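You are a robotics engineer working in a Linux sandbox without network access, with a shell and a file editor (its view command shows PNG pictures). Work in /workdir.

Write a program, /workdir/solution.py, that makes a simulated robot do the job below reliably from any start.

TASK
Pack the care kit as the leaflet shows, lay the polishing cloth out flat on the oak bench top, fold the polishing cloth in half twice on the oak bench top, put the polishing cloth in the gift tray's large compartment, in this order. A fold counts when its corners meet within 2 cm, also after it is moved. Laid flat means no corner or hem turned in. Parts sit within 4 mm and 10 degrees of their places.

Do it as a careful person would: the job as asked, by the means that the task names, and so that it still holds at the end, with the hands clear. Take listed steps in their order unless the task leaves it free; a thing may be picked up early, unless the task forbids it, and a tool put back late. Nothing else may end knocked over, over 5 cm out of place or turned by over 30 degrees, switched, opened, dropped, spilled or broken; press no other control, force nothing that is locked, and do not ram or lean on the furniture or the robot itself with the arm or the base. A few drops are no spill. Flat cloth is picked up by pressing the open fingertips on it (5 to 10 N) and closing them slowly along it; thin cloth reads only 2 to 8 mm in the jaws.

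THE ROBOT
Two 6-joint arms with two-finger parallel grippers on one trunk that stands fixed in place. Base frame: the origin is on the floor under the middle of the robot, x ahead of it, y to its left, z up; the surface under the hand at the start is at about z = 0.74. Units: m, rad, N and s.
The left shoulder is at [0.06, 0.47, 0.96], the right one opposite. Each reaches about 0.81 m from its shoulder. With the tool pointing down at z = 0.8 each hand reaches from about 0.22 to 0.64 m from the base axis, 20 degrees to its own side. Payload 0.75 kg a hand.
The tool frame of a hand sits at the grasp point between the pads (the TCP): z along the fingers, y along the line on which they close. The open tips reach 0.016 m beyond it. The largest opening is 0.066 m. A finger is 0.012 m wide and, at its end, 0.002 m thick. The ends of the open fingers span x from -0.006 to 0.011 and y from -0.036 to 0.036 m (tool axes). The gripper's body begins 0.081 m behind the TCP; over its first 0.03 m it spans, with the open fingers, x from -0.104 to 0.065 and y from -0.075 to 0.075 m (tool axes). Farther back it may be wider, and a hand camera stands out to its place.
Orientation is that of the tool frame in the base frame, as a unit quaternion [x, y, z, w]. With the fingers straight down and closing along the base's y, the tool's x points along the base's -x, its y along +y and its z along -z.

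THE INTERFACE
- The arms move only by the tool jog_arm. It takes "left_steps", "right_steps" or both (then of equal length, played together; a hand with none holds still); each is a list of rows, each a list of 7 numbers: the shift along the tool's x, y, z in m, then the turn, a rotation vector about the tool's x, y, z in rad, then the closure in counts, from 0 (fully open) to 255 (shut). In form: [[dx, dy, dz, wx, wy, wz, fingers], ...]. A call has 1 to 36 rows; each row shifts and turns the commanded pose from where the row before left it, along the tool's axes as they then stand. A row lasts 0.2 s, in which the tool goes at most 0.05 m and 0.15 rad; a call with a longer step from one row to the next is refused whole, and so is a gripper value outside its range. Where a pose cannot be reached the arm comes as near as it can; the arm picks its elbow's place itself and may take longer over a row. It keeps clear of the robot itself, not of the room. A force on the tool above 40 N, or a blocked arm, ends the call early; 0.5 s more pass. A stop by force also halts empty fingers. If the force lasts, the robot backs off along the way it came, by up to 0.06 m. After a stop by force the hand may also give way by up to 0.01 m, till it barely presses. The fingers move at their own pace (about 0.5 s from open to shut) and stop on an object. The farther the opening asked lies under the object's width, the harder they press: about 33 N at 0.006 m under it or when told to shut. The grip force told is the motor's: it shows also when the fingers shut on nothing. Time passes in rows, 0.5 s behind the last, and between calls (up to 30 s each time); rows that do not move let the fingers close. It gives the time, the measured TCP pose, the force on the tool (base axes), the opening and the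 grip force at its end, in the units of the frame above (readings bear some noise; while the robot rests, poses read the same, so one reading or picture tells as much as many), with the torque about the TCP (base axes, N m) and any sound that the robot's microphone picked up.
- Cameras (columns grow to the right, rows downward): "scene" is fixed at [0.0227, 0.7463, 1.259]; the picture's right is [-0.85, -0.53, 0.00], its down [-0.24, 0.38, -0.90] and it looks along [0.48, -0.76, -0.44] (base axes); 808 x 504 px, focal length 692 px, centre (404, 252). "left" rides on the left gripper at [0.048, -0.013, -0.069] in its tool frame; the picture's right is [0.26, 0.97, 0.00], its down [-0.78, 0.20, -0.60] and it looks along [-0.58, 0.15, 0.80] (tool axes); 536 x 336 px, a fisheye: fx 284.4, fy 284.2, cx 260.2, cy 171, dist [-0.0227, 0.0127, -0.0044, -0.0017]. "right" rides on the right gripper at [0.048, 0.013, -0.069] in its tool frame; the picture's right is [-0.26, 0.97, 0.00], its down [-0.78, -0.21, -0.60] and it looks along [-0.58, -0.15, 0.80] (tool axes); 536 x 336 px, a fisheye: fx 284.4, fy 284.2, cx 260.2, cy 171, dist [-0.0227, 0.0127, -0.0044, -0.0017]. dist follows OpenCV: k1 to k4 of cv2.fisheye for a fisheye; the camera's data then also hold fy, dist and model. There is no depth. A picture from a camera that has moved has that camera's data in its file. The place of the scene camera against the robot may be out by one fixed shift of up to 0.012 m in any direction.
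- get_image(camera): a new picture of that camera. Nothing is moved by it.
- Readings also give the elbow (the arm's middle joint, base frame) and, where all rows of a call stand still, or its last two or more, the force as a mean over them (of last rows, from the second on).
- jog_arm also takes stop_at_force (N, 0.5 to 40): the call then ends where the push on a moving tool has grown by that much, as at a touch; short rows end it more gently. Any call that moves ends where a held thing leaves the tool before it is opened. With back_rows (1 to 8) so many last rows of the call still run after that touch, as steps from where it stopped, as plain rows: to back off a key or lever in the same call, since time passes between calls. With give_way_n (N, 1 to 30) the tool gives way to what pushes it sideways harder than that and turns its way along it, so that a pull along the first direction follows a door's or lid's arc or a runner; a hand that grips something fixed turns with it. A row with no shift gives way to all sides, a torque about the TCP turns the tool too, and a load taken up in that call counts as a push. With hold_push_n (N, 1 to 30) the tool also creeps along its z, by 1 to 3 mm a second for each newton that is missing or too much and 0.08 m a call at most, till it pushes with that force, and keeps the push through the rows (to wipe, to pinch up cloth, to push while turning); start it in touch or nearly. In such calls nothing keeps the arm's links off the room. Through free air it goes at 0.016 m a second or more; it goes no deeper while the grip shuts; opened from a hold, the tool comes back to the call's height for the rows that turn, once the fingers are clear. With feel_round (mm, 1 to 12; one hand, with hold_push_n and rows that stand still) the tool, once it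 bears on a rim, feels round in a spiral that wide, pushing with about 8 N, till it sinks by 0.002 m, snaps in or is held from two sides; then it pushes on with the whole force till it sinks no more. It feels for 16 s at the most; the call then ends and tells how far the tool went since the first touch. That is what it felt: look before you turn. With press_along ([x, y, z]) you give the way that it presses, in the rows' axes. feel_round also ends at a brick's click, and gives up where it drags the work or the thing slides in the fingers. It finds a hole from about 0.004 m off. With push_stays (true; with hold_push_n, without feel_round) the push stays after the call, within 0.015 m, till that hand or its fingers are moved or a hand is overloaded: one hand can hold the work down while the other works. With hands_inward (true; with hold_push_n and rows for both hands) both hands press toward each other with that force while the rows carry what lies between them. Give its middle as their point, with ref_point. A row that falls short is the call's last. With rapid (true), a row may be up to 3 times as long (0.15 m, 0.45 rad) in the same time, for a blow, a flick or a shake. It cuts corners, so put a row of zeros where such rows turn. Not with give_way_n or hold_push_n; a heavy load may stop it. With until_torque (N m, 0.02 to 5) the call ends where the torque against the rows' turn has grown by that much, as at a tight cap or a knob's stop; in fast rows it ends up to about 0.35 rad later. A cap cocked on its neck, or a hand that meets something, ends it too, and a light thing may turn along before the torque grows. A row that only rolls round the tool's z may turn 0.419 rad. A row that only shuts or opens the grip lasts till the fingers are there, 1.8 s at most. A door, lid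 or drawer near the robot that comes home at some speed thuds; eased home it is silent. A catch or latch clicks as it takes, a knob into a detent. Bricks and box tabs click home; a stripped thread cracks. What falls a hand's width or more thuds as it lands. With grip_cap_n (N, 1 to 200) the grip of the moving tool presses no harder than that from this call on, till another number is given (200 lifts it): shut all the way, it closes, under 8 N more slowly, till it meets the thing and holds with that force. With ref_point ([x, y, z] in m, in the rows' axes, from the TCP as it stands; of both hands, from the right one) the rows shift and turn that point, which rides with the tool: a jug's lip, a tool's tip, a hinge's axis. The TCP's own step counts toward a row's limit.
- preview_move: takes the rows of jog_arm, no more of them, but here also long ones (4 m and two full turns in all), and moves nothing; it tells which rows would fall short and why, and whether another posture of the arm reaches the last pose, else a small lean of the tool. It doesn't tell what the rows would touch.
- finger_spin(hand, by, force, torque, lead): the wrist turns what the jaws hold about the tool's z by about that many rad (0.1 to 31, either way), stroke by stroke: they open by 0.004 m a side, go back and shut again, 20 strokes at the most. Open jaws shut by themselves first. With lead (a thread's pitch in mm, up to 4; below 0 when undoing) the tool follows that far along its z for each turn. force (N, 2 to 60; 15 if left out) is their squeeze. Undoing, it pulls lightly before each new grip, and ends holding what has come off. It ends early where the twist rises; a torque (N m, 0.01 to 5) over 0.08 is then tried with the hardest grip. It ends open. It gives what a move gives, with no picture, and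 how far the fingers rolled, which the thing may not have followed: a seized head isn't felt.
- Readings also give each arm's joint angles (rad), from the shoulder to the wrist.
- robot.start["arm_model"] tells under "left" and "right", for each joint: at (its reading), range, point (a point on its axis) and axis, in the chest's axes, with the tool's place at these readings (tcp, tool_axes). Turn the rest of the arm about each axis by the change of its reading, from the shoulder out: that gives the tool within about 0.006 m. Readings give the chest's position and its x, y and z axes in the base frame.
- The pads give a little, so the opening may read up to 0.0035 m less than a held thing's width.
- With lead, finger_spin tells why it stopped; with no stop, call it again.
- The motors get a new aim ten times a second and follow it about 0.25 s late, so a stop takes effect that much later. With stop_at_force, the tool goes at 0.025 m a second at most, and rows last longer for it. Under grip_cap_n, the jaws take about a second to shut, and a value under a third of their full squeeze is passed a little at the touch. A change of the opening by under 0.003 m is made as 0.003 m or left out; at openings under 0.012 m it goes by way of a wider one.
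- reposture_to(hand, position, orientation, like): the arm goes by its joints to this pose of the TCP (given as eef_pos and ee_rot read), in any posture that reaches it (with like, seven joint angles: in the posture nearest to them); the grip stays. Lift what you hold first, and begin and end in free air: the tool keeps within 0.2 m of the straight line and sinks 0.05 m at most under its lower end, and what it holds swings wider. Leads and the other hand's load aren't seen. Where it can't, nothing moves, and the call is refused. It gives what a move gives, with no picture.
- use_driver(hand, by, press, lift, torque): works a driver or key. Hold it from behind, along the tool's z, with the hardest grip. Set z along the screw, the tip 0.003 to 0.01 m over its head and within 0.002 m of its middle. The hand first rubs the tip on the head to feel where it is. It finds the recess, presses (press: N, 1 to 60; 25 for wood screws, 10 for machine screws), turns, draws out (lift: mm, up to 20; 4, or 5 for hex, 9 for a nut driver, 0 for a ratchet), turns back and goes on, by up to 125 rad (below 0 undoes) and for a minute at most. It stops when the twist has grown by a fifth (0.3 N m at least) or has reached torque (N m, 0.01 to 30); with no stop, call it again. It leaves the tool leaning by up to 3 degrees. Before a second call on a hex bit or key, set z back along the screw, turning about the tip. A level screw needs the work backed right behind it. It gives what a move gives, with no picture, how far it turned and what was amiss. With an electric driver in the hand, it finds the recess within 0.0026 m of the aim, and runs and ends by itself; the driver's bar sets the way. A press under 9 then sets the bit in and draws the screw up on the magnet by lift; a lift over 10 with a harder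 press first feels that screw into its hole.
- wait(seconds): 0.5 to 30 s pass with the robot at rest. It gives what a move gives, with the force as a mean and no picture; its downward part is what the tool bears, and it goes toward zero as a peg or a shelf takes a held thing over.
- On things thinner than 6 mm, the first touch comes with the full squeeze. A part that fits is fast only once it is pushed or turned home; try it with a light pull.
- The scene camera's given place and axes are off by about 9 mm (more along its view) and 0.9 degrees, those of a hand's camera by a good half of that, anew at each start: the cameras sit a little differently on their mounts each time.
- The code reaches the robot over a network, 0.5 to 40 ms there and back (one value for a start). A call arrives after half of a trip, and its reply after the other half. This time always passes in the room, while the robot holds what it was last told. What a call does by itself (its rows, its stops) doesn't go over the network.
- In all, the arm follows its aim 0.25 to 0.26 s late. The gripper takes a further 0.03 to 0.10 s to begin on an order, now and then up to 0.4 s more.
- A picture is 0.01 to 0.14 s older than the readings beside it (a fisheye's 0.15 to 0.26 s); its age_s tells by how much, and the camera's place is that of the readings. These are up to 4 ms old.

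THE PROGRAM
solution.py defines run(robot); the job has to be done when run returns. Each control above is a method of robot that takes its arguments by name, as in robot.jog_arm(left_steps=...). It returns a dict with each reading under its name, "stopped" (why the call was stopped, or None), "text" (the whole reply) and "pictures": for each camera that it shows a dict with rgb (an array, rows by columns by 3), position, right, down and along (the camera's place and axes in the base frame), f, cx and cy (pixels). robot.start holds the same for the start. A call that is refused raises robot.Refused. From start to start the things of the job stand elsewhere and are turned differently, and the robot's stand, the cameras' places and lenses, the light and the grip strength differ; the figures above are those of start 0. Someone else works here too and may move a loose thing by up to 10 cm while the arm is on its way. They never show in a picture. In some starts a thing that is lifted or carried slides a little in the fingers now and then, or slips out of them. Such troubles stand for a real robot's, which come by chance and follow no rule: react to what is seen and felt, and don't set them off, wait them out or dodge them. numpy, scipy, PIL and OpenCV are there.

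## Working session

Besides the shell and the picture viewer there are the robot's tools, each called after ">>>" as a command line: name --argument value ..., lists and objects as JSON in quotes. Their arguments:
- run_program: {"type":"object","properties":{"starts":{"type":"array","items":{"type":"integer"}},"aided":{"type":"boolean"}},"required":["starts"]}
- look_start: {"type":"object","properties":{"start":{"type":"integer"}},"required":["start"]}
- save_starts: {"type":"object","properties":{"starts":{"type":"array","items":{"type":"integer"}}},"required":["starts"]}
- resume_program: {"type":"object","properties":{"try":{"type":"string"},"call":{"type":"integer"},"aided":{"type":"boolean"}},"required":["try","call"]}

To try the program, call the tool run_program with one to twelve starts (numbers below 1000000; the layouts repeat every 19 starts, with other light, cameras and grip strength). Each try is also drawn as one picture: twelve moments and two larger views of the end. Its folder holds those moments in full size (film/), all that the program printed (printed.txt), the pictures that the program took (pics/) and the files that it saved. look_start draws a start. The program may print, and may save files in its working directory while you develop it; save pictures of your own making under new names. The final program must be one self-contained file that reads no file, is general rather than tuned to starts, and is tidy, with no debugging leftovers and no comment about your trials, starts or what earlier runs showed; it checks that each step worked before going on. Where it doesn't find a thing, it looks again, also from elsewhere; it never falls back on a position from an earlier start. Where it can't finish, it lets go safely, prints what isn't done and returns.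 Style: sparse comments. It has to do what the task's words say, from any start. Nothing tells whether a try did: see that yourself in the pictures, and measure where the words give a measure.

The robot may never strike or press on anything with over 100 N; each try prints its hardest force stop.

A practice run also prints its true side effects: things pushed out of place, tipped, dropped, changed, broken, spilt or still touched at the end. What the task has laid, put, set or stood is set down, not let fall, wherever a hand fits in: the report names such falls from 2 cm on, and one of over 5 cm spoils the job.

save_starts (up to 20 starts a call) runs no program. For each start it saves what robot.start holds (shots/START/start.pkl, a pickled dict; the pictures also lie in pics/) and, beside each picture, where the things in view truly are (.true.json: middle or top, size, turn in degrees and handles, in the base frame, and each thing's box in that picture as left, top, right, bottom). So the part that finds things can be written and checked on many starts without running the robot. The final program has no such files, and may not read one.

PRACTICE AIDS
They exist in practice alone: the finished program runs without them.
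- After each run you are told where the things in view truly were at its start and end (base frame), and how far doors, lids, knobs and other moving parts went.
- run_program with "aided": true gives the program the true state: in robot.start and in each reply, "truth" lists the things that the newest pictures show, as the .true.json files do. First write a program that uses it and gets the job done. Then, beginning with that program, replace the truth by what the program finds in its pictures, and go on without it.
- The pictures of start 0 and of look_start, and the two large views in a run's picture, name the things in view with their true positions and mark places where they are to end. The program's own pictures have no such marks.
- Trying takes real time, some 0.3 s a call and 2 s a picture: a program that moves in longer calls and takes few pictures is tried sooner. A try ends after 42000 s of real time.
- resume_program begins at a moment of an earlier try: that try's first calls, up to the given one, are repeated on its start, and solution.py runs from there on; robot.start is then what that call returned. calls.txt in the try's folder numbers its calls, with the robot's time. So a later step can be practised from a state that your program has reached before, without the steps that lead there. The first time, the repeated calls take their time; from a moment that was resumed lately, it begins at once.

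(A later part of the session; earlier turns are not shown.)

```bash
cd /workdir && cat src/c_arm.py src/d_rig.py
```

```text
class Trouble(Exception):
    """A step cannot go on as planned."""


def shell(low, high, step=0.014):
    """Points on the edges of a box and on its face toward the fingertips."""
    axes = [np.linspace(a, b, math.ceil((b - a) / step) + 1) for a, b in zip(low, high)]
    points = np.array(list(itertools.product(*axes)))
    outer = np.isclose(points, low) | np.isclose(points, high)
    return points[(outer.sum(1) >= 2) | np.isclose(points[:, 2], high[2])]


HAND_BODY = np.vstack([shell((-0.022, -0.075, -0.108), (0.024, 0.075, -0.081)),
                       shell((-0.104, -0.022, -0.138), (-0.06, 0.022, -0.101)),
                       shell((0.035, -0.025, -0.1), (0.065, 0.025, -0.073)),
                       shell((-0.022, -0.03, -0.2), (0.022, 0.03, -0.125), 0.03)])
HAND_BALLS = np.array([[0, y, z] for y in (-0.055, -0.02, 0.02, 0.055) for z in (-0.095, -0.055)]
                      + [[0, -0.02, -0.012], [0, 0.02, -0.012], [-0.08, 0, -0.118], [-0.04, 0, -0.12],
                         [0.045, 0, -0.085], [0, 0, -0.135], [0, 0, -0.17]])
TIPS = np.array([0.0035, 0.0, TIP])


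@functools.lru_cache(maxsize=None)
def finger_points(width):
    depths = (0, 0.006, 0.012, 0.02, 0.028, 0.036, 0.045, 0.055, 0.065, 0.075)
    return np.vstack([finger_section(width, side, d) for side in (-1, 1) for d in depths])


def tip_pose(xy, height, R):
    """The tool's pose with its fingertips at a height over a place on the bench."""
    return at(xy, BENCH_Z + height + 0.005 * abs(R[2, 0])) - R @ TIPS, R


class Arm:
    """One arm and its camera. `errors` holds joint offsets, joint sag, and the camera's shift and turn."""
    SPREAD = np.array([0.03, 0.015, 0.015, 0.06, 0.03, 0.02] + [0.002, 0.002, 0.002] + [0.005] * 3 + [0.006] * 3)
    LAG = np.array([0.0015, 0.017, 0.007, 0.002, 0.0035, 0.002])

    def __init__(self, start, side):
        self.side = side
        self.chain = Chain(start["arm_model"][side], np.array(start["chest position"]))
        self.outward = math.copysign(1.0, self.chain.shoulder[1])
        self.errors = np.zeros(len(self.SPREAD))
        self.read(start)
        self.rest()
        self.opening, self.load = OPEN, np.zeros((0, 3))
        picture, (p, R) = start["pictures"][side], self.chain.pose(self.q)
        axes = np.column_stack([picture[k] for k in ("right", "down", "along")])
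        self.nominal_mount = R.T @ (picture["position"] - p), Rotation.from_matrix(R.T @ axes).as_matrix()
        self.lens, self.gains = Lens(picture), np.ones(3, np.float32)

    def read(self, reply):
        q = self.chain.joints(reply[self.side + "_joint angles"])
        miss = np.array(reply[self.side + "_eef_pos"]) - self.chain.pose(q)[0]
        J = self.chain.jacobian(q)[:3]
        self.q = q + J.T @ np.linalg.solve(J @ J.T + 0.01 * np.eye(3), miss)
        self.width = reply[self.side + "_width"]
        self.force = np.array(reply[self.side + "_ft_force"])

    def rest(self):
        """Takes the measured pose as the commanded one."""
        self.goal, self.lead, self.command = self.q.copy(), np.zeros(6), self.chain.pose(self.q)

    def offsets(self, q, errors):
        bend = np.array([0, math.sin(q[1] + self.chain.crook), math.sin(q[1] + q[2]) - 1, math.sin(q[3]), 0, 0])
        return errors[:6] + bend * np.r_[0, errors[6:9], 0, 0]

    def pose(self, q=None, errors=None):
        q = self.q if q is None else q
        return self.chain.pose(q + self.offsets(q, self.errors if errors is None else errors))

    def aim(self):
        return self.pose(self.goal)

    def solve(self, p, R, near=None, slack=0.0):
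        q = self.chain.solve(p, R, near, slack)
        return None if q is None else q - self.offsets(q, self.errors)

    def leaning(self, p, R, slack=0.012):
        """R, leant away from the shoulder as little as brings the place p into reach."""
        axis = unit(np.cross(at(p - self.chain.shoulder, 0), UP))
        for lean in np.arange(0, 1.3, 0.02):
            leant = rot(axis * lean) @ R
            if self.chain.solve(p, leant, None, slack) is not None:
                return leant
        return R

    def track(self, poses, q=None, pieces=12):
        """Joint angles along straight lines through the poses, or None where the arm cannot follow."""
        q, track = self.goal if q is None else q, []
        p0, R0 = self.pose(q)
        for p, R in poses:
            turn = rotvec(R0.T @ R)
            for t in np.arange(1, pieces + 1) / pieces:
                before, q = q, self.solve(p0 + t * (p - p0), R0 @ rot(turn * t), q)
                if q is None or np.abs(q - before).max() > 1.2:
                    return None
                track.append(q)
            p0, R0 = p, R
        return track

    def tips(self):
        p, R = self.pose()
        return p + R @ TIPS

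    def upright(self, share=1.0):
        """The tool's orientation with a share of its lean taken out."""
        R = self.aim()[1]
        return blend(R, swing(R[:, 2], -UP) @ R, share)

    def balls(self, q):
        """The middles of balls of 0.035 m radius that cover the arm and the hand."""
        points, _, p, R = self.chain.links(q + self.offsets(q, self.errors))
        return np.vstack([np.linspace(points[1], points[2], 6)[2:], np.linspace(points[2], points[3], 9)[1:],
                          p + HAND_BALLS @ R.T])

    def mount(self, errors=None):
        e = self.errors if errors is None else errors
        return self.nominal_mount[0] + e[9:12], rot(e[12:15]) @ self.nominal_mount[1]

    def camera(self, q, errors=None):
        (p, R), (m, M) = self.pose(q, errors), self.mount(errors)
        return p + R @ m, R @ M

    def clear_pixels(self, width):
        """The part of the hand camera's picture that its own fingers leave free."""
        clear = (self.lens.grid[..., 2] > 0.5).astype(np.uint8)
        clear[[0, -1]] = clear[:, [0, -1]] = 0
        m, M = self.mount()
        for side in (-1, 1):
            tip, middle, back = (finger_section(width, side, d) for d in (0.0, 0.046, 0.075))
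            bulge = np.array([[0, 0, 0], [0, side * 0.014, 0]] * 2)
            for solid in (np.vstack([tip, middle]), np.vstack([middle + bulge, back + bulge * 0.3])):
                t = np.linspace(0, 1, 6)[:, None, None, None]
                points = (solid[:, None] * t + solid[None] * (1 - t)).reshape(-1, 3)
                hull = cv2.convexHull(np.round(self.lens.pixels((points - m) @ M)).astype(np.int32))
                cv2.fillConvexPoly(clear, hull, 0)
        return cv2.erode(clear, disc(2))

    def facing(self, target, distance, R, ray=(-0.3, 0.0, 0.95)):
        """The tool's place from which its camera has the target ahead of the fingertips."""
        return np.asarray(target, float) - R @ (unit(ray) * distance + self.mount()[0])

    def row(self, q, opening):
        """The jog row to joint angles q; it leads each joint by what its friction holds back."""
        change = np.clip(self.lead + 10 * (q - self.goal), -self.LAG, self.LAG) - self.lead
        p0, R0 = self.command
        for share in (1.0, 0.5, 0.2, 0.0):
            p1, R1 = self.chain.pose(q + self.lead + share * change)
            if norm(p1 - p0) < 0.049:
                break
        shift, turn = R0.T @ (p1 - p0), rotvec(R0.T @ R1)
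        shift, turn = shift / max(1.0, norm(shift) / 0.0495), turn / max(1.0, norm(turn) / 0.148)
        self.goal, self.lead, self.opening = q, self.lead + share * change, opening
        self.command = p0 + R0 @ shift, R0 @ rot(turn)
        return [*map(float, shift), *map(float, turn), round(255 * (1 - opening / OPEN))]


class Stopped(Trouble):
    """The robot ended a move early."""


class Rig:
    """Both arms and the cameras."""

    def __init__(self, robot):
        self.robot = robot
        self.left, self.right = self.arms = Arm(robot.start, "left"), Arm(robot.start, "right")
        self.scene_lens = Lens(robot.start["pictures"]["scene"])
        self.room = {"bench": [Solid((0.7, 0, BENCH_Z - 0.1), np.eye(3), (0.6, 1.0, 0.1))],
                     "trunk": [Solid((0, 0, 0.7), np.eye(3), (0.17, 0.6, 0.135))]}

    def other(self, arm):
        return self.right if arm is self.left else self.left

    def look(self, arm=None):
        name = arm.side if arm else "scene"
        return View(self.robot.get_image(camera=name)["pictures"][name], arm.lens if arm else self.scene_lens, arm)

    def play(self, rows, trust=0.5, **options):
        """Runs jog rows; `trust` is how much of the miss at the end is put down to the commanded pose."""
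        for i in range(0, len(next(iter(rows.values()))), 36):
            try:
                reply = self.robot.jog_arm(**{a.side + "_steps": r[i:i + 36] for a, r in rows.items()}, **options)
            except self.robot.Refused as refusal:
                reply = dict(self.robot.wait(seconds=0.5), stopped=str(refusal))
            for arm in self.arms:
                arm.read(reply)
            if reply["stopped"]:
                for arm in rows:
                    arm.rest()
                raise Stopped(reply["stopped"])
        for arm in rows:
            arm.command = arm.chain.pose(arm.goal + arm.lead + trust * (arm.q - arm.goal))

    def follow(self, tracks, speed=0.2, opening=None, still=0, **options):
        """Moves along tracks of joint angles, of one length for both arms, at a limited pace."""
        tracks = {a: np.vstack([a.goal] + list(t)) for a, t in tracks.items()}
        cost = 1e-6
        for arm, track in tracks.items():
            poses = [arm.chain.pose(q) for q in track]
            cost = np.maximum(cost, [max(norm(b[0] - a[0]) / min(0.2 * speed, 0.042), norm(rotvec(a[1].T @ b[1])) / 0.12)
                                     for a, b in zip(poses, poses[1:])])
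            cost = np.maximum(cost, np.abs(np.diff(track, axis=0)).max(1) / 0.14)
        clock = np.r_[0, np.cumsum(cost)]
        times = np.linspace(0, clock[-1], math.ceil(clock[-1]) + 1)[1:]
        if clock[-1] > 2 and speed > 0.05:
            times = np.r_[0.3 * times[0], times[:-1], clock[-1] - 0.3 * times[0], clock[-1]]
        rows = {}
        for arm, track in tracks.items():
            steps = np.column_stack([np.interp(times, clock, column) for column in track.T])
            width = arm.opening if opening is None else opening
            rows[arm] = [arm.row(q, width) for q in list(steps) + [steps[-1]] * still]
        self.play(rows, **options)

    def move(self, paths, speed=0.2, **options):
        """Moves tools in straight lines through lists of poses."""
        tracks = {arm: arm.track(poses) for arm, poses in paths.items()}
        if any(track is None for track in tracks.values()):
            raise Trouble("a pose is out of reach")
        self.follow(tracks, speed, **options)

    def settle(self, *arms, within=0.001, tries=4):
        """Takes out what is left between the tools' aims and their readings."""
        for _ in range(tries):
            rows = {}
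            for arm in arms:
                if norm(arm.pose()[0] - arm.aim()[0]) > within:
                    goal, arm.goal = arm.goal, arm.q.copy()
                    arm.command = arm.chain.pose(arm.q + arm.lead)
                    rows[arm] = [arm.row(goal, arm.opening)]
            if not rows:
                return
            self.play(rows, trust=0.0)

    def grip(self, arms, opening, rows=1, **options):
        steps = {a: [a.row(a.goal, w) for w in np.linspace(a.opening, opening, rows + 1)[1:]] for a in arms}
        self.play(steps, trust=0.0, **options)

    def gap(self, points, ignore=()):
        """The least distance from points to the known things in the room."""
        return min(solid.gaps(points).min() for name, solids in self.room.items() if name not in ignore
                   for solid in solids)

    def hand_gap(self, pose, opening, ignore=(), touch=()):
        """The room round a hand at a pose; its fingers alone may touch the things named in `touch`."""
        p, R = pose
        return min(self.gap(p + finger_points(round(opening, 3)) @ R.T, (*ignore, *touch)),
                   self.gap(p + HAND_BODY @ R.T, ignore) - 0.003)

    def arm_gap(self, arm, q, opening=None):
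        (p, R), opening = arm.pose(q), arm.opening if opening is None else opening
        points = np.vstack([finger_points(round(opening, 3)), HAND_BODY, arm.load])
        return min(self.gap(p + points @ R.T), self.gap(arm.balls(q)[3:12]) - 0.03)

    def apart(self, arm, q, other_q=None):
        other = self.other(arm)
        offsets = arm.balls(q)[:, None] - other.balls(other.goal if other_q is None else other_q)
        return float(np.linalg.norm(offsets, axis=-1).min()) - 0.07

    def route(self, arm, q, opening):
        """Joint angles by which the arm gets to q clear of the room and the other arm, or None."""
        def raised(q, z, pull):
            p, R = arm.pose(q)
            p = at(p - pull * unit(at(p - arm.chain.shoulder, 0)), max(z, p[2]))
            lifted = arm.solve(p, arm.leaning(p, R), q)
            return q if lifted is None or np.abs(lifted - q).max() > 1.2 else lifted

        def clear(way):
            track = np.vstack([np.linspace(a, b, int(np.abs((b - a) * [1, 1, 1, 0.4, 0.4, 0.2]).max() / 0.04) + 2)[1:]
                               for a, b in zip(way, way[1:])])
            for k in track:
                p = arm.pose(k)[0]
                need = min([0.018] + [gap - 0.002 + 0.1 * norm(p - place) for place, gap in ends])
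                if self.arm_gap(arm, k, opening) < need or self.apart(arm, k) < between:
                    return None
            return track
        ends = [(arm.pose(k)[0], self.arm_gap(arm, k, opening)) for k in (arm.goal, q)]
        between = min(0.015, self.apart(arm, arm.goal) - 0.003)
        for z, pull in ((0, 0), (0.87, 0), (0.93, 0), (0.96, 0.06), (1.05, 0.04), (1.05, 0.15)):
            track = clear([arm.goal, raised(arm.goal, z, pull), raised(q, z, pull), q] if z else [arm.goal, q])
            if track is not None:
                return track
        return None

    def go(self, arm, q, opening=None, speed=0.2, alone=True, **options):
        """Takes an arm through free air to joint angles q; if it works alone, the other one makes way."""
        if q is None:
            raise Trouble("a pose is out of reach")
        widest = max(arm.opening, opening or 0.0, arm.width)
        track = self.route(arm, q, widest)
        if track is None and alone:
            self.park(self.other(arm))
            track = self.route(arm, q, widest)
        if track is None:
            raise Trouble(f"there is no free way for the {arm.side} arm")
        self.follow({arm: track}, speed, opening, **options)

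    def park(self, arm):
        q = arm.solve(arm.chain.shoulder + [0.27, -0.05 * arm.outward, 0.07], downward(0))
        if np.abs(q - arm.goal).max() > 0.1:
            self.go(arm, q, alone=False)
```

```bash
cd /workdir && cat src/e_tray.py src/f_survey.py
```

```text
class Tray:
    """The gift tray; its x axis runs from the large compartment to the foam with the pockets."""
    HALF = np.array([0.127, 0.11])
    TOP, FLOOR = BENCH_Z + 0.026, BENCH_Z + 0.0055
    FOAM_X, POCKET_X, PLAY = 0.0543, 0.089, 0.0015
    POCKETS = {"rouge stick": (0.0905, 0.01), "silver dip jar": (0.0445, 0.022), "gem wash bottle": (-0.0065, 0.015),
               "buffing block": (-0.05, None), "polish stick": (-0.0895, 0.01)}

    def __init__(self, place):
        self.place = np.array(place, float)
        rims = [(np.array([self.FOAM_X, y, self.TOP]), heading(0)) for y in np.arange(-0.09, 0.091, 0.008)]
        for y, radius in self.POCKETS.values():
            middle = np.array([self.POCKET_X, y, self.TOP])
            if radius:
                rims += [(middle + heading(a) * (radius + self.PLAY), heading(a))
                         for a in np.arange(0, 2 * math.pi, 0.004 / radius)]
            else:
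                rims += [(middle + p, n) for p, n in self.sides(np.array([0.025, 0.011]) + self.PLAY, 0.004)]
        self.rims = np.array(rims).transpose(1, 0, 2)
        self.outline = np.array(self.sides(self.HALF, 0.008)).transpose(1, 0, 2)

    @staticmethod
    def sides(half, step):
        return [(heading(k * math.pi / 2) * half[k % 2] + heading((k + 1) * math.pi / 2) * s, heading(k * math.pi / 2))
                for k in range(4) for s in np.arange(step - half[1 - k % 2], half[1 - k % 2] - step / 2, step)]

    @property
    def yaw(self):
        return self.place[2]

    def world(self, points, place=None):
        place = self.place if place is None else place
        return np.asarray(points) @ rz(place[2]).T + at(place, 0)

    def local(self, points):
        return (np.asarray(points) - at(self.place, 0)) @ rz(self.yaw)

    def pocket(self, name):
        return self.world([self.POCKET_X, self.POCKETS[name][0], self.FLOOR])

    def footprint(self, margin=0.0):
        return rectangle(self.place, self.yaw, self.HALF + margin)

    def solids(self):
        foam = Solid(self.world([(self.FOAM_X + self.HALF[0]) / 2, 0, BENCH_Z]), rz(self.yaw),
                     ((self.HALF[0] - self.FOAM_X) / 2, self.HALF[1], self.TOP - BENCH_Z))
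        floor = Solid(at(self.place, BENCH_Z), rz(self.yaw), (*self.HALF, 0.005))
        return [foam, floor] + walls(self.place, self.yaw, self.HALF, self.TOP - BENCH_Z, 0.005)

    @classmethod
    def find(cls, views):
        """A rough place from the colours of the compartment, the foam and the bench round them."""
        plan = Plan((0.05, -0.65), (0.95, 0.8), 0.005)
        blue, other, wood, seen = (np.zeros(plan.shape, np.float32) for _ in range(4))
        for view in views:
            colours, free = plan.lay(view, cls.TOP - 0.005)
            blue += free & is_tray(colours)
            wood += free & is_wood(colours)
            other += free & ~is_tray(colours) & ~is_wood(colours) & (colours.max(-1) < 110)
            seen += free
        blue, other, wood = (m / np.maximum(seen, 1) for m in (blue, other, wood))
        patch, best = Plan((-0.2, -0.2), (0.201, 0.201), plan.cell), (0.0, None)
        for yaw in np.arange(-math.pi, math.pi, math.pi / 36):
            whole = patch.fill(rectangle((0, 0), yaw, cls.HALF))
            foam = whole & (patch.xy @ heading(yaw)[:2] > cls.FOAM_X)
            ring = patch.fill(rectangle((0, 0), yaw, cls.HALF + 0.02)) & ~whole
            score = sum(cv2.filter2D(image, -1, kernel.astype(np.float32), borderType=cv2.BORDER_CONSTANT)
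                        for image, kernel in ((blue - wood, whole & ~foam), (other - wood, foam), (wood - blue, ring)))
            k = np.unravel_index(np.argmax(score), score.shape)
            if score[k] / whole.sum() > best[0]:
                best = score[k] / whole.sum(), (*plan.xy[k], yaw)
        return cls(best[1]) if best[0] > 0.45 else None

    def match(self, view, reach):
        """Model points with the pixels and normals of the edges found for them."""
        turn = rz(self.yaw).T
        points, out = self.outline
        wall_seen = ((self.local(view.c) - points) * out).sum(1) > 0
        points = points + UP * np.where(wall_seen, BENCH_Z, self.TOP)[:, None]
        uv, n = view.normals(self.world(points), np.cross(UP, out) @ turn, out @ turn)
        good, uv = view.find_edges(uv, n, reach, lambda c: c[..., 0], lambda a, b, rise: (
            (rise > 18) & (a[..., 2] > 0.9 * a[..., 0]) & (a[..., 0] < 110) & is_wood(b)))
        found = [(points[good], (uv - 0.35 * n)[good], n[good])]
        if reach <= 8:
            points, out = self.rims
            uv, n = view.normals(self.world(points), np.cross(UP, out) @ turn, out @ turn)
            wall_seen = ((uv - view.pixels(self.world(points) - 0.02 * UP)) * n).sum(1) > 5
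            good, uv = view.find_edges(uv, n, reach, lambda c: c.mean(-1), lambda a, b, rise: (
                (rise > 8) & (a.max(-1) < 60) & (b.max(-1) < 125) & (np.ptp(b, axis=-1) < 22)))
            good &= wall_seen
            found.append((points[good], (uv + 0.2 * n)[good], n[good]))
        return tuple(np.concatenate(column) for column in zip(*found))

    def misses(self, view, match, place=None, pose=None):
        points, uv, n = match
        return ((view.pixels(self.world(points, place), pose) - uv) * n).sum(1)


def robust_fit(residuals, count, scale=0.6, rounds=30):
    """Least squares over parameters that are each expected within about one of zero."""
    def weighted(x):
        r = residuals(x) / scale
        return np.concatenate([np.sign(r) * np.sqrt(np.log1p(r * r)), x])
    return least_squares(weighted, np.zeros(count), method="lm", diff_step=1e-4, max_nfev=rounds * count).x


def match_fingers(arm, views):
    """Finds the open fingers in the hand's pictures and sets the camera's mount by them."""
    view = copy.copy(views[0])
    view.rgb = np.median([v.rgb for v in views], 0) if len(views) > 2 else np.max([v.rgb for v in views], 0)
    points, along, out = finger_edges(view.width)
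    m, M = arm.nominal_mount
    shifts = np.array(list(itertools.product(np.arange(-0.014, 0.0141, 0.002), repeat=3)))
    uv, n = view.normals(points - shifts[:, None], along, out, (m, M))
    grey = view.rgb.mean(-1).clip(35, 75)
    arm.errors[9:12] = shifts[np.argmax((sample(grey, uv + 4 * n) - sample(grey, uv - 4 * n)).sum(1))]
    arm.errors[12:] = 0
    for reach in (7, 3):
        uv, n = view.normals(points, along, out, arm.mount())
        good, uv = view.find_edges(uv, n, reach, lambda c: c.mean(-1),
                                   lambda a, b, rise: (rise > 14) & (a.mean(-1) < 60), np.ones_like(view.clear))

        def misses(errors, match=(points[good], uv[good], n[good])):
            return ((view.pixels(match[0], arm.mount(errors)) - match[1]) * match[2]).sum(1)
        start = arm.errors.copy()
        arm.errors[9:12] += 0.003 * robust_fit(lambda x: misses(start + np.r_[[0] * 9, 0.003 * x, 0, 0, 0]), 3)
    return misses


def calibrate(tray, views, fingers, reaches):
    """Fits the arms' errors and the tray's place to the tray's edges in all the views."""
    arms, size = list(fingers), len(Arm.SPREAD)
    for reach in reaches:
        matches = [tray.match(view, reach) for view in views]

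        def unpack(x):
            errors = {arm: x[3 + i * size:3 + (i + 1) * size] * Arm.SPREAD for i, arm in enumerate(arms)}
            return tray.place + x[:3] * [0.03, 0.03, 0.1], errors

        def residuals(x):
            place, errors = unpack(x)
            r = [tray.misses(v, m, place, v.arm.camera(v.q, errors[v.arm])) for v, m in zip(views, matches)]
            r = np.concatenate(r) / max(0.6, reach / 8)
            f = np.concatenate([fingers[arm](errors[arm]) for arm in arms]) / 0.4
            return np.concatenate([0.5 * np.sign(r) * np.sqrt(np.log1p(r * r)), np.arctan(f), x])
        start = np.concatenate([np.zeros(3)] + [arm.errors / Arm.SPREAD for arm in arms])
        tray.place, errors = unpack(least_squares(residuals, start, max_nfev=12).x)
        for arm in arms:
            arm.errors = errors[arm]
        for view in views:
            view.update()
    return [float(np.mean(np.abs(tray.misses(v, m)) < 1.5)) * min(1.0, len(m[0]) / 60) if len(m[0]) else 0.0
            for v, m in zip(views, matches)]


def is_cloth(c):
    r, g, b = c[..., 0], c[..., 1], c[..., 2]
    return (b > 1.16 * g + 2) & (r > 1.08 * g) & (b > 0.97 * r) & (b < 1.7 * r)


def is_pale(c):
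    return (c.min(-1) > 70) & (c.min(-1) > 0.68 * c.max(-1)) & (c[..., 0] > 0.97 * c[..., 2])


def viewpoint(rig, arm, target, distance, toward, slant, yaw=None, ray=(-0.35, 0.0, 0.94)):
    """Joint angles from which the hand's camera looks at a target, slanted toward a bearing, or nearly so."""
    options = []
    for relax in (0, 0.15, 0.3, 0.45, 0.6, 0.9):
        sight = heading(toward) * math.sin(slant) - UP * math.cos(slant)
        sight = sight + relax * unit(at(target - arm.chain.shoulder, 0))
        for turn in np.arange(-3, 3.1, 0.25):
            R = swing(downward(turn) @ ray, sight) @ downward(turn)
            q = arm.solve(arm.facing(target, distance, R, ray), R, None, 0.005)
            if q is not None and abs(q[3]) < 1.4:
                options.append((8 * relax + (np.abs(q - arm.goal).max() if yaw is None else 2 * abs(wrap(turn - yaw))), q))
    return next((q for _, q in sorted(options, key=lambda o: o[0]) if rig.arm_gap(arm, q, OPEN) > 0.025), None)


def sweep(rig, ahead):
    """Pictures of the whole bench from high up."""
    views = []
    for aside, leans in ((0.2, (-0.12, 0.25, 0.6)), (0.46, (0.6, 0.25, -0.12))):
        for lean in leans:
            tracks = {}
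            for arm in rig.arms:
                R = downward(0, lean)
                tracks[arm] = [arm.solve(np.array([ahead, aside * arm.outward, 1.27]) + arm.chain.hand * R[:, 2], R)]
            rig.follow(tracks, opening=OPEN, still=1)
            views += [rig.look(arm) for arm in rig.arms]
    return views


def survey(rig):
    """Finds the tray and calibrates the arms on it; gives the tray and all the pictures taken."""
    views, tray = [], None
    for ahead in (0.32, 0.38):
        views += sweep(rig, ahead)
        fingers = {arm: match_fingers(arm, [v for v in views if v.arm is arm]) for arm in rig.arms}
        for view in views:
            view.update()
        tray = Tray.find(views)
        if tray:
            break
    else:
        raise Trouble("the gift tray was not found")
    rig.room["unseen"] = [Solid(at(tray.place, BENCH_Z), np.eye(3), (1, 1, 0.09))]
    close = []
    for arm in rig.arms:
        s = arm.outward
        for distance, toward, slant, yaw in ((0.36, 0, 0.35, 0), (0.25, 0, 0.5, -0.3), (0.26, -1.2, 0.6, -1.2),
                                             (0.33, -1.2, 0.2, -1.7), (0.26, 0.5, 0.45, 0.6)):
            rig.go(arm, viewpoint(rig, arm, at(tray.place, Tray.TOP), distance, toward * s, slant, yaw * s), still=1)
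            close.append(rig.look(arm))
        rig.park(arm)
    calibrate(tray, close, fingers, (25, 12))
    fits = calibrate(tray, close + views, fingers, (6, 3))
    if np.median(fits[:len(close)]) < 0.6:
        raise Trouble("the gift tray's edges were not found")
    del rig.room["unseen"]
    rig.room["tray"] = tray.solids()
    return tray, close + views
```

```bash
cd /workdir && cat src/k_outline.py src/l_folder.py
```

```text
class Corner:
    """A point of the cloth's outline that may be one of its own corners."""

    def __init__(self, outline, index):
        def along(a, b):
            return outline.points[(index + np.arange(a, b, np.sign(b))) % len(outline.points)]
        self.index, self.place = index, outline.points[index]
        legs = [unit(along(12 * s, 22 * s).mean(0) - along(2 * s, 9 * s).mean(0)) for s in (1, -1)]
        self.inward, self.angle = unit(along(8, 18).mean(0) + along(-8, -18).mean(0) - 2 * self.place), angle(*legs)
        self.blur = max(sample(outline.blur, outline.PLAN.cells(along(3 * s, 25 * s))).mean() for s in (1, -1))
        self.score = math.exp(-(max(0.0, abs(self.angle - 1.45) - 0.2) / 0.4) ** 2 - (max(0.0, self.blur - 0.004) / 0.008) ** 2)


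class Outline:
    """The cloth as seen from above. Where the views disagree on its edge (`blur`), it is off the bench."""
    SIDE = 0.28
    PLAN = Plan((0.1, -0.8), (1.0, 0.8), 0.002)

    def __init__(self, views, z=BENCH_Z + 0.002):
        self.z = z
        cloth, ground, seen = np.any([self.classify(view) for view in views], 0)
        self.blur = cv2.distanceTransform(morph(cloth, cv2.MORPH_CLOSE, 2).astype(np.uint8), cv2.DIST_L2, 3) * self.PLAN.cell
        self.trace(cloth & ~ground)
        self.hidden = self.PLAN.xy[morph(self.mask, cv2.MORPH_DILATE, 2) & ~seen]

    def classify(self, view):
        colours, seen = self.PLAN.lay(view, self.z)
        seen &= np.linalg.norm(self.PLAN.xy - view.c[:2], axis=-1) < 1.6 * (view.c[2] - self.z)
        return seen & is_cloth(colours), seen & (is_wood(colours) | is_tray(colours)), seen

    def trace(self, mask):
        mask = largest(morph(morph(mask, cv2.MORPH_CLOSE, 2), cv2.MORPH_OPEN, 1))
        self.mask = ndimage.binary_fill_holes(mask)
        self.share, self.corners = self.mask.sum() * (self.PLAN.cell / self.SIDE) ** 2, []
        if self.share < 0.04:
            return
        self.centre = at(self.PLAN.xy[self.mask].mean(0), 0)
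        ring = cv2.findContours(self.mask.astype(np.uint8), cv2.RETR_EXTERNAL, cv2.CHAIN_APPROX_NONE)[0][0][:, 0]
        ring = ndimage.gaussian_filter1d(self.PLAN.places(ring), 0.8, axis=0, mode="wrap")
        run = np.r_[0, np.cumsum(np.linalg.norm(np.diff(ring, axis=0), axis=1))]
        marks = np.arange(0, run[-1], self.PLAN.cell)
        self.points = np.column_stack([np.interp(marks, run, ring[:, 0]), np.interp(marks, run, ring[:, 1]), 0 * marks])
        before, after = unit(self.points - np.roll(self.points, 12, 0)), unit(np.roll(self.points, -12, 0) - self.points)
        bend = np.arctan2(np.cross(before, after)[:, 2], (before * after).sum(1))
        bend *= np.sign(bend.sum())
        peaks = (bend > 0.65) & (bend == ndimage.maximum_filter1d(bend, 25, mode="wrap"))
        self.corners = [Corner(self, i) for i in np.flatnonzero(peaks)]

    def refresh(self, view):
        """Takes a close picture's word for what it shows; tells whether the cloth is still where it was."""
        cloth, ground, _ = self.classify(view)
        changed = (cloth & ~self.mask) | (ground & self.mask)
        self.trace(cloth | (self.mask & ~ground))
        return self.share >= 0.04 and not morph(changed, cv2.MORPH_OPEN, 9).any()

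    def corner_near(self, place, within=0.03):
        return min((c for c in self.corners if norm(c.place - at(place, 0)) < within),
                   key=lambda c: norm(c.place - at(place, 0)), default=None)

    def extreme(self, direction):
        return self.points[np.argmax(self.points @ direction)]

    def hem(self, place, outward):
        """Where the cloth ends on the line through a place."""
        line = at(place, 0) + np.arange(-0.08, 0.08, 0.001)[:, None] * outward
        inside = sample(self.mask.astype(np.float32), self.PLAN.cells(line)) > 0.5
        if not inside.any():
            raise Trouble("the cloth's hem is not where it was")
        return line[inside][-1]

    def bulge(self, a, b):
        """How far the outline strays from the straight line between two corners."""
        across, (i, j) = np.cross(UP, unit(b.place - a.place)), sorted((a.index, b.index))
        off = np.abs((self.points - a.place) @ across)
        return min(off[i:j].max(), np.r_[off[j:], off[:i]].max())

    def shortfall(self):
        """How far the cloth falls short of a full square at worst, and toward which side."""
        middle, _, degrees = cv2.minAreaRect((self.points[:, :2] * 1000).astype(np.float32))
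        corners = rectangle(np.array(middle) / 1000, math.radians(degrees), self.SIDE / 2)
        rim = np.linspace(corners, np.roll(corners, 1, 0), 12, endpoint=False).reshape(-1, 2)
        outside = cv2.distanceTransform((~self.mask).astype(np.uint8), cv2.DIST_L2, 5) * self.PLAN.cell
        misses = sample(outside, self.PLAN.cells(rim))
        return misses.max(), unit(at(rim[np.argmax(misses)], 0) - self.centre)

    def flat(self):
        square = sum(c.angle < 1.95 for c in self.corners) == len(self.corners) == 4
        return square and self.share > 0.93 and self.shortfall()[0] < 0.02

    def slide(self, views, outward, depth, farthest):
        """Finds how the cloth's end toward `outward` has slid inward; gives the map from old places to new."""
        end = self.points @ outward > self.extreme(outward) @ outward - depth
        normal = np.cross(UP, unit(np.roll(self.points, -3, 0) - np.roll(self.points, 3, 0)))[end][::2]
        points = self.points[end][::2]
        normal *= np.sign(((points - self.centre) * normal).sum())
        cloth, ground, _ = np.any([self.classify(view) for view in views], 0)
        field = cv2.GaussianBlur(np.where(ground, -1, cloth).astype(np.float32), (0, 0), 2)
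        middle, across = points.mean(0), np.cross(UP, outward)
        shifts = np.array([b * across - a * outward for a in np.arange(-0.01, farthest, 0.002)
                           for b in np.arange(-0.024, 0.025, 0.002)])
        best = (-np.inf,)
        for turn in np.arange(-0.16, 0.161, 0.01):
            inner, outer = (sample(field, self.PLAN.cells((points + s * normal - middle) @ rz(turn).T + middle + shifts[:, None]))
                            for s in (-0.003, 0.005))
            score = (np.minimum(inner, -outer).clip(0) + inner.clip(None, 0)).sum(1)
            best = max(best, (score.max(), turn, np.argmax(score)))
        if best[0] < 6:
            raise Trouble("the cloth's far hem is out of sight")
        return lambda p: rz(best[1]) @ (p - middle) + middle + shifts[best[2]]


class Hands:
    """The ways in which the hands take hold of cloth."""

    def __init__(self, rig):
        self.rig = rig

    def stances(self, arm, places, yaws, opening, give=0.0, floor=0.0):
        """Orientations, the best first, with which both fingertips can stand on the bench at the places."""
        options = [(0.5 * k + 1.5 * abs(turn) + abs(lean), yaw + turn, lean) for k, yaw in enumerate(yaws)
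                   for turn in np.arange(-give, give + 0.01, 0.2) for lean in np.arange(-0.6, 0.71, 0.1)]
        for _, yaw, lean in sorted(options):
            R = downward(yaw, lean)
            poses = [tip_pose(place, floor + height, R) for place in places for height in (0.0, 0.03, 0.065)]
            joints = [arm.solve(*pose, None, 0.008) for pose in poses]
            if all(q is not None and q[4] > 0.12 for q in joints) and all(
                    self.rig.hand_gap(pose, opening, touch=("bench",)) > 0.007 for pose in poses):
                yield yaw, R

    def stance(self, *args, **options):
        for found in self.stances(*args, **options):
            return found
        raise Trouble("the hand has no room at the cloth")

    def hover(self, arm, place, R, opening=OPEN, floor=0.0, alone=True):
        self.rig.go(arm, arm.solve(*tip_pose(place, floor + 0.065, R)), opening, alone=alone, still=1)

    def touch(self, arm, place, R, opening, floor=0.0):
        self.rig.move({arm: [tip_pose(place, floor + h, R) for h in (0.05, 0.016)]}, 0.08, opening=opening, trust=1)
        self.rig.move({arm: [tip_pose(place, floor + 0.003, R)]}, 0.04, trust=0)

    def press(self, arm, steps, force):
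        """Runs steps of pose and opening while the fingertips bear on the bench."""
        rows = [arm.row(q, opening) for pose, opening in steps for q in [arm.solve(*pose, arm.goal)] if q is not None]
        try:
            self.rig.play({arm: rows}, trust=0, hold_push_n=force, press_along=(-arm.aim()[1][2]).tolist())
        except Stopped:
            return
        arm.goal = arm.q.copy()
        p, R = arm.chain.pose(arm.q + arm.lead)
        arm.command = p - 0.003 * UP, R

    def pinch(self, arm):
        widths = [arm.opening] * 2 + list(np.linspace(arm.opening, 0, 8)) + [0, 0]
        self.press(arm, [(arm.aim(), width) for width in widths], 5)
        return self.holds(arm)

    @staticmethod
    def holds(arm):
        return 0.0009 < arm.width < 0.025

    def let_go(self, *arms, opening=0.04, rise=0.07):
        self.rig.grip(arms, opening, 3)
        self.lift(*arms, rise=rise)

    def lift(self, *arms, rise=0.07):
        poses = {arm: (arm.aim()[0] + rise * UP, arm.aim()[1]) for arm in arms}
        self.rig.move({arm: [(p, arm.leaning(p, R, 0.004))] for arm, (p, R) in poses.items()}, 0.12)

    @staticmethod
    def over(arm, place, height, R):
        return tip_pose(place, height, arm.leaning(at(place, BENCH_Z + TIP + height), R))

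    def drag(self, arm, start, end):
        """Slides the cloth with the fingertips pressed on it."""
        yaw = bearing(start - arm.chain.shoulder)
        _, R = self.stance(arm, [start, end], [yaw, yaw + math.pi / 2, yaw - math.pi / 2], 0.012, 0.4)
        self.hover(arm, start, R, 0.012)
        self.touch(arm, start, R, 0.012)
        places = [start] + list(np.linspace(start, end, int(norm(end - start) / 0.012) + 3)) + [end]
        self.press(arm, [(tip_pose(place, 0.003, R), 0.012) for place in places], 2)
        self.lift(arm)


class Folder(Hands):
    """Spreads and folds the cloth between the tray and the basket, and lays it in the tray."""
    AHEAD = heading(0)

    def __init__(self, rig, tray, bench, side):
        super().__init__(rig)
        self.tray, self.side, self.out = tray, side, heading(side * math.pi / 2)
        self.main = rig.left if side > 0 else rig.right
        self.helper = rig.other(self.main)
        self.origin = bench.front * self.AHEAD + (tray.footprint() @ self.out[:2]).max() * self.out
        self.last_seen, self.held_corners = self.spot(0.17, 0.2), []

    def spot(self, ahead, aside):
        """A place, measured from where the tray's side meets the bench's front edge."""
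        return self.origin + ahead * self.AHEAD + aside * self.out

    def area(self):
        return np.array([self.spot(*corner)[:2] for corner in ((0, 0), (0.37, 0), (0.37, 0.6), (0, 0.6))])

    def view(self, place, distance, toward=0.0, slant=0.1):
        arm, ray = self.main, unit([-0.42, 0.05 * self.side, 0.9])
        yaw = -0.4 * self.side + 0.4 * toward
        self.rig.go(arm, viewpoint(self.rig, arm, at(place, BENCH_Z), distance, toward, slant, yaw, ray), OPEN, still=1)
        return self.rig.look(arm)

    def see(self, distance=0.4, z=BENCH_Z + 0.002):
        self.rig.park(self.helper)
        views = [self.view(self.last_seen, distance, *way) for way in ((1.3, 0.45), (0, -0.1), (-1.3, 0.45))]
        outline = Outline(views, z)
        if outline.share < 0.04:
            outline = Outline(sweep(self.rig, 0.32), z)
            if outline.share < 0.04:
                raise Trouble("the cloth is nowhere to be seen")
            views = [self.view(outline.centre, distance)]
            outline = Outline(views, z)
        for _ in range(3):
            if len(outline.hidden) > 10:
                views.append(self.view(outline.hidden[len(outline.hidden) // 2], distance))
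                outline = Outline(views, z)
        self.last_seen = outline.centre
        return outline

    def take_corner(self, arm, outline, corner, alone=True):
        """Pinches a corner from its two sides; gives the hand's yaw and how that lies to the corner."""
        for depth in (0.024, 0.029, 0.034):
            yaws = [bearing(corner.inward), bearing(-corner.inward)]
            yaw, R = self.stance(arm, [corner.place + depth * corner.inward], yaws, 0.062, 0.4)
            self.hover(arm, corner.place + depth * corner.inward, R, 0.062, alone=alone)
            if not outline.refresh(self.rig.look(arm)):
                raise Trouble("the cloth has moved")
            corner = outline.corner_near(corner.place) or corner
            self.touch(arm, corner.place + depth * corner.inward, R, 0.062)
            if self.pinch(arm):
                return yaw, wrap(yaw - bearing(corner.inward))
            self.let_go(arm, opening=0.02)
        raise Trouble("the cloth's corner cannot be pinched")

    def take_from_basket(self, basket):
        arm = self.main
        places = [basket.place + reach * heading(basket.yaw + (k + 0.5) * math.pi / 2)
                  for reach in (0.05, 0.04, 0.03, 0.015) for k in range(4)]
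        for place in places:
            toward = bearing(place - basket.place)
            found = next(self.stances(arm, [place], [toward, toward + math.pi], 0.045, 0.8, 0.005), None)
            if found:
                self.hover(arm, place, found[1], 0.045, 0.03)
                self.touch(arm, place, found[1], 0.045, 0.007)
                if self.pinch(arm):
                    return self.trail(found[0], wrap(found[0] - toward - math.pi))
                self.let_go(arm, opening=0.02, rise=0.09)
        raise Trouble("the cloth cannot be taken from the basket")

    def trail(self, yaw, skew):
        """Lets the cloth hang from one hand and draws it out along the bench."""
        arm, start, end = self.main, self.spot(0.28, 0.5), self.spot(0.06, 0.08)
        here, R = arm.tips(), downward(bearing(start - end) + skew)
        if arm.solve(*tip_pose(end, 0.01, R), None, 0.03) is None or abs(wrap(bearing(start - end) + skew)) > 2.4:
            R = downward(bearing(start - end))
        self.rig.move({arm: [self.over(arm, here, 0.2, arm.aim()[1]), self.over(arm, here, 0.44, downward(yaw))]}, 0.18)
        self.rig.follow({arm: [arm.solve(*self.over(arm, start, 0.42, R))]}, 0.15, still=3)
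        self.rig.move({arm: [self.over(arm, start + (end - start) * share, height, R)
                             for share, height in ((0.03, 0.33), (0.75, 0.06), (1, 0.035), (1, 0.012))]}, 0.15)
        self.let_go(arm)
        self.last_seen, self.held_corners = end + 0.16 * unit(start - end), []

    def lay(self, grips, width):
        """Lets the cloth hang between both hands and draws it onto the bench toward the robot."""
        a, b = (at(arm.tips(), 0) for arm in (self.helper, self.main))
        turn, far = wrap(bearing(self.out) - bearing(b - a)), self.spot(0.32, 0.185)
        up, down = {}, {}
        for arm, sign in ((self.helper, -1), (self.main, 1)):
            yaw, skew = grips[arm]
            last = -sign * self.side * math.pi / 4 + skew
            spin = turn + wrap(last - yaw - turn)
            up[arm] = [self.over(arm, arm.tips(), 0.1, arm.aim()[1])]
            for t in np.linspace(0, 1, 6):
                half = sign * (norm(b - a) + t * (width - norm(b - a))) / 2 * heading(bearing(b - a) + t * turn)
                middle = (a + b) / 2 + t * (self.spot(0.15, 0.185) - (a + b) / 2)
                up[arm].append(self.over(arm, middle + half, 0.24 + 0.1 * t, downward(yaw + t * spin)))
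            up[arm].append(self.over(arm, far + half, 0.32, downward(last)))
            down[arm] = [self.over(arm, self.spot(ahead, 0.185) + half, height, downward(last)) for ahead, height in
                         ((0.315, 0.255), (0.2, 0.15), (0.07, 0.05), (0.012, 0.04), (0.018, 0.01))]
        self.rig.move(up, 0.15, still=3)
        self.rig.move(down, 0.15)
        self.let_go(*grips)
        self.last_seen = self.spot(0.14, 0.185)
        self.held_corners = [self.spot(0, 0.185 + s * Outline.SIDE / 2) for s in (-1, 1)]

    def trust(self, corner):
        return max([corner.score] + [0.9 for place in self.held_corners if norm(place - corner.place) < 0.035])

    def best_side(self, outline):
        """The two corners that most look like the ends of one hem, the helping hand's first."""
        def merit(pair):
            length = norm(pair[0].place - pair[1].place)
            return (self.trust(pair[0]) * self.trust(pair[1]) * math.exp(-(max(0.0, abs(length - 0.268) - 0.017) / 0.025) ** 2)
                    * math.exp(-(outline.bulge(*pair) / 0.05) ** 2) * (1 - norm(pair[0].place - self.spot(0.04, 0.06))))
        pair = max(itertools.permutations(outline.corners, 2), key=merit, default=None)
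        return pair if pair and merit(pair) > 0.2 else None

    def shift(self, outline, by):
        """Slides the whole cloth, pulling on the line through its middle."""
        start = outline.centre + unit(by) * 0.09
        self.drag(self.main, start, start + by)
        self.last_seen = outline.centre + by
        self.held_corners = [place + by for place in self.held_corners]

    def open_out(self, outline):
        pair = self.best_side(outline)
        if pair is None:
            corner = max(outline.corners, key=lambda c: c.score + 2 * norm(c.place - self.spot(0.06, 0.08)), default=None)
            corner = corner or Corner(outline, int(np.argmax(np.linalg.norm(outline.points - outline.centre, axis=1))))
            self.trail(*self.take_corner(self.main, outline, corner))
            self.held_corners = [self.spot(0.05, 0.06)]
            return
        first, second = pair
        yaws = [bearing(first.inward), bearing(-first.inward)]
        crossed = unit(second.place - first.place) @ self.out < -0.1
        if crossed or not next(self.stances(self.helper, [first.place + 0.034 * first.inward], yaws, 0.062, 0.4), None):
            self.drag(self.main, first.place + 0.035 * first.inward, self.spot(0.07, 0.08))
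            self.last_seen, self.held_corners = self.spot(0.15, 0.2), [self.spot(0.055, 0.055)]
            return
        grips = {self.helper: self.take_corner(self.helper, outline, first)}
        grips[self.main] = self.take_corner(self.main, outline, second, alone=False)
        self.lay(grips, Outline.SIDE - 0.046)

    def spread(self):
        """Works the cloth until it lies flat, squarely in front of both hands."""
        smoothed = 0
        for _ in range(24):
            outline = self.see()
            home = self.spot(0.17, 0.19) - outline.centre
            try:
                if outline.share > 0.8 and norm(home) > 0.02 and smoothed < 3:
                    smoothed += 1
                    self.shift(outline, home)
                elif outline.flat() and abs(unit(np.subtract(*self.corners(outline)[:2])) @ self.AHEAD) < 0.25:
                    return outline
                elif outline.share > 0.85 and smoothed < 2:
                    smoothed = 2
                    away = -outline.shortfall()[1]
                    self.shift(outline, away * 0.08 - min(0.0, 0.08 * away @ self.out + 0.04) * self.out)
                else:
                    smoothed = 0
                    self.open_out(outline)
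            except Trouble:
                self.recover()
        raise Trouble("the cloth does not lie flat")

    def recover(self):
        """Sets down whatever of the cloth the hands hold and raises them."""
        holding = [arm for arm in self.rig.arms if arm.opening == 0 and self.holds(arm)]
        if holding:
            self.rig.move({arm: [self.over(arm, arm.tips() * (1 - t) + t * self.spot(0.07, 0.1 + 0.2 * (arm is self.main)),
                                           (arm.tips()[2] - BENCH_Z) * (1 - t) + 0.015, arm.upright(t))
                                 for t in (0.3, 0.7, 1.0)] for arm in holding}, 0.12)
        low = [arm for arm in self.rig.arms if arm.tips()[2] < BENCH_Z + 0.06]
        if low:
            self.let_go(*low, opening=0.03)

    def corners(self, outline):
        """The outline's corners: near and far ones, each on the tray's side first."""
        return [outline.extreme(a * self.AHEAD + b * self.out) for a in (-1, 1) for b in (-1, 1)]

    def take_hem(self, arm, outline, place, inward, yaw, alone=True):
        """Pinches a hem with one finger on the cloth and one beside it."""
        for bite in (0.032, 0.037, 0.042):
            opening = bite + 0.012
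            _, R = self.stance(arm, [outline.hem(place, -inward) + (bite - opening / 2) * inward], [yaw], opening, 0.2)
            self.hover(arm, outline.hem(place, -inward) + 0.01 * inward, R, 0.055, alone=alone)
            if not outline.refresh(self.rig.look(arm)):
                raise Trouble("the cloth has moved")
            self.touch(arm, outline.hem(place, -inward) + (bite - opening / 2) * inward, R, opening)
            if self.pinch(arm):
                return
            self.let_go(arm, opening=0.02)
        raise Trouble("the cloth's hem cannot be pinched")

    def first_fold(self, outline):
        """Carries the near corners to the far ones, a hand each."""
        before, (n0, n1, f0, f1) = copy.copy(outline), self.corners(outline)
        ahead = unit(f0 + f1 - n0 - n1)
        aside = np.cross(UP, ahead) * self.side
        sides = {self.helper: (n0, f0, aside), self.main: (n1, f1, -aside)}
        for arm, (near, _, inward) in sides.items():
            edge = outline.hem(near + 0.02 * ahead, -inward)
            self.take_hem(arm, outline, edge + 0.026 * inward, ahead, bearing(inward), alone=arm is self.helper)
        level = {arm: downward(bearing(inward)) for arm, (_, _, inward) in sides.items()}
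        self.rig.move({arm: [self.over(arm, arm.tips() + 0.005 * ahead, 0.15, downward(bearing(inward), -0.25))]
                       for arm, (_, _, inward) in sides.items()}, 0.12, still=2)
        moved = before.slide([self.rig.look(arm) for arm in sides], ahead, 0.07, 0.13)
        paths = {}
        for arm, (_, far, inward) in sides.items():
            tips, far = arm.tips(), moved(far)
            held = np.clip(0.338 - (tips[2] - BENCH_Z) - (far - tips) @ ahead, 0.012, 0.04)
            start, end = at(tips, 0), far - held * ahead + 0.026 * inward
            paths[arm] = [self.over(arm, start + (end - start) * share, height, level[arm])
                          for share, height in ((0.4, 0.11), (0.75, 0.06), (1, 0.018))]
        self.rig.move(paths, 0.1, trust=1)
        self.let_go(*sides)
        self.last_seen = moved((f0 + f1) / 2) - 0.07 * ahead

    def second_fold(self, outline):
        """Carries the strip's end at the tray over to its other end."""
        arm, before, (n0, n1, f0, f1) = self.main, copy.copy(outline), self.corners(outline)
        along = unit(n1 + f1 - n0 - f0)
        ahead = np.cross(along, UP) * self.side
        self.take_hem(arm, outline, f0 - 0.06 * ahead, along, bearing(ahead))
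        start, end = at(arm.tips(), 0), before.hem(f1 - 0.06 * ahead, along)

        def path(target, marks):
            return {arm: [self.over(arm, start + (target - start) * share, height,
                                    downward(bearing(ahead), 0.5 * share, bearing(-along))) for share, height in marks]}
        self.rig.move(path(end - 0.04 * along, ((0.08, 0.04), (0.3, 0.095))), 0.1, still=2)
        moved = before.slide([self.rig.look(arm)], along, 0.07, 0.06)
        self.rig.move(path(moved(end) - 0.03 * along, ((0.5, 0.105), (0.7, 0.09), (0.9, 0.05), (1, 0.022))), 0.1, trust=1)
        self.let_go(arm)
        self.last_seen = moved(end) - 0.07 * along

    def take_spine(self, outline):
        """Slips one finger under the packet's folded side; gives where the packet's middle lies from the hand."""
        arm, (n0, n1, f0, f1) = self.main, self.corners(outline)
        along = unit(n1 + f1 - n0 - f0 + self.side * np.cross(UP, f0 + f1 - n0 - n1))
        ahead = np.cross(along, UP) * self.side
        R = downward(bearing(ahead), 0.6, bearing(along))
        for bite in (0.008, 0.013, 0.018):
            self.hover(arm, outline.hem((n0 + f0) / 2, -along), R, 0.04)
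            if not outline.refresh(self.rig.look(arm)):
                raise Trouble("the cloth has moved")
            spine = outline.hem((n0 + f0) / 2, -along)

            def pose(depth, opening, height=0.001):
                return tip_pose(spine + depth * along, height, R)[0] + R[:, 1] * self.side * opening / 2, R
            self.rig.move({arm: [pose(-0.014, 0.04, h) for h in (0.04, 0.014)]}, 0.08, trust=1)
            self.rig.move({arm: [pose(-0.014, 0.04)]}, 0.04, trust=0)
            steps = [(-0.014, 0.04), *np.linspace((-0.014, 0.04), (bite, 0.04), 5),
                     *np.linspace((bite, 0.04), (bite + 0.004, 0), 8)] + [(bite + 0.004, 0)] * 2
            self.press(arm, [(pose(*step), step[1]) for step in steps], 3)
            if self.holds(arm):
                return ahead
            self.let_go(arm, opening=0.02)
        raise Trouble("the folded cloth cannot be taken")

    def stow(self, outline):
        """Draws the packet over the tray's wall into the large compartment."""
        arm, ahead = self.main, self.take_spine(outline)
        middle = at(self.tray.world([-0.034, 0, 0]), 0)
        inward = max((heading(self.tray.yaw + k * math.pi / 2) for k in range(4)), key=lambda d: -d @ self.out)
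        start, first, last = at(arm.tips(), 0), arm.aim()[1], downward(bearing(np.cross(UP, inward) * self.side))
        middle = middle + ((start - outline.centre) @ ahead) * np.cross(UP, inward) * self.side
        marks = ((start + 0.02 * inward, 0.04, 0.2), (middle - 0.14 * inward, 0.065, 0.6), (middle - 0.06 * inward, 0.065, 1),
                 (middle + 0.02 * inward, 0.05, 1), (middle + 0.05 * inward, 0.016, 1))
        self.rig.move({arm: [self.over(arm, place, height, blend(first, last, t)) for place, height, t in marks]}, 0.1, trust=1)
        self.let_go(arm, opening=0.03, rise=0.09)
        self.last_seen = middle
```

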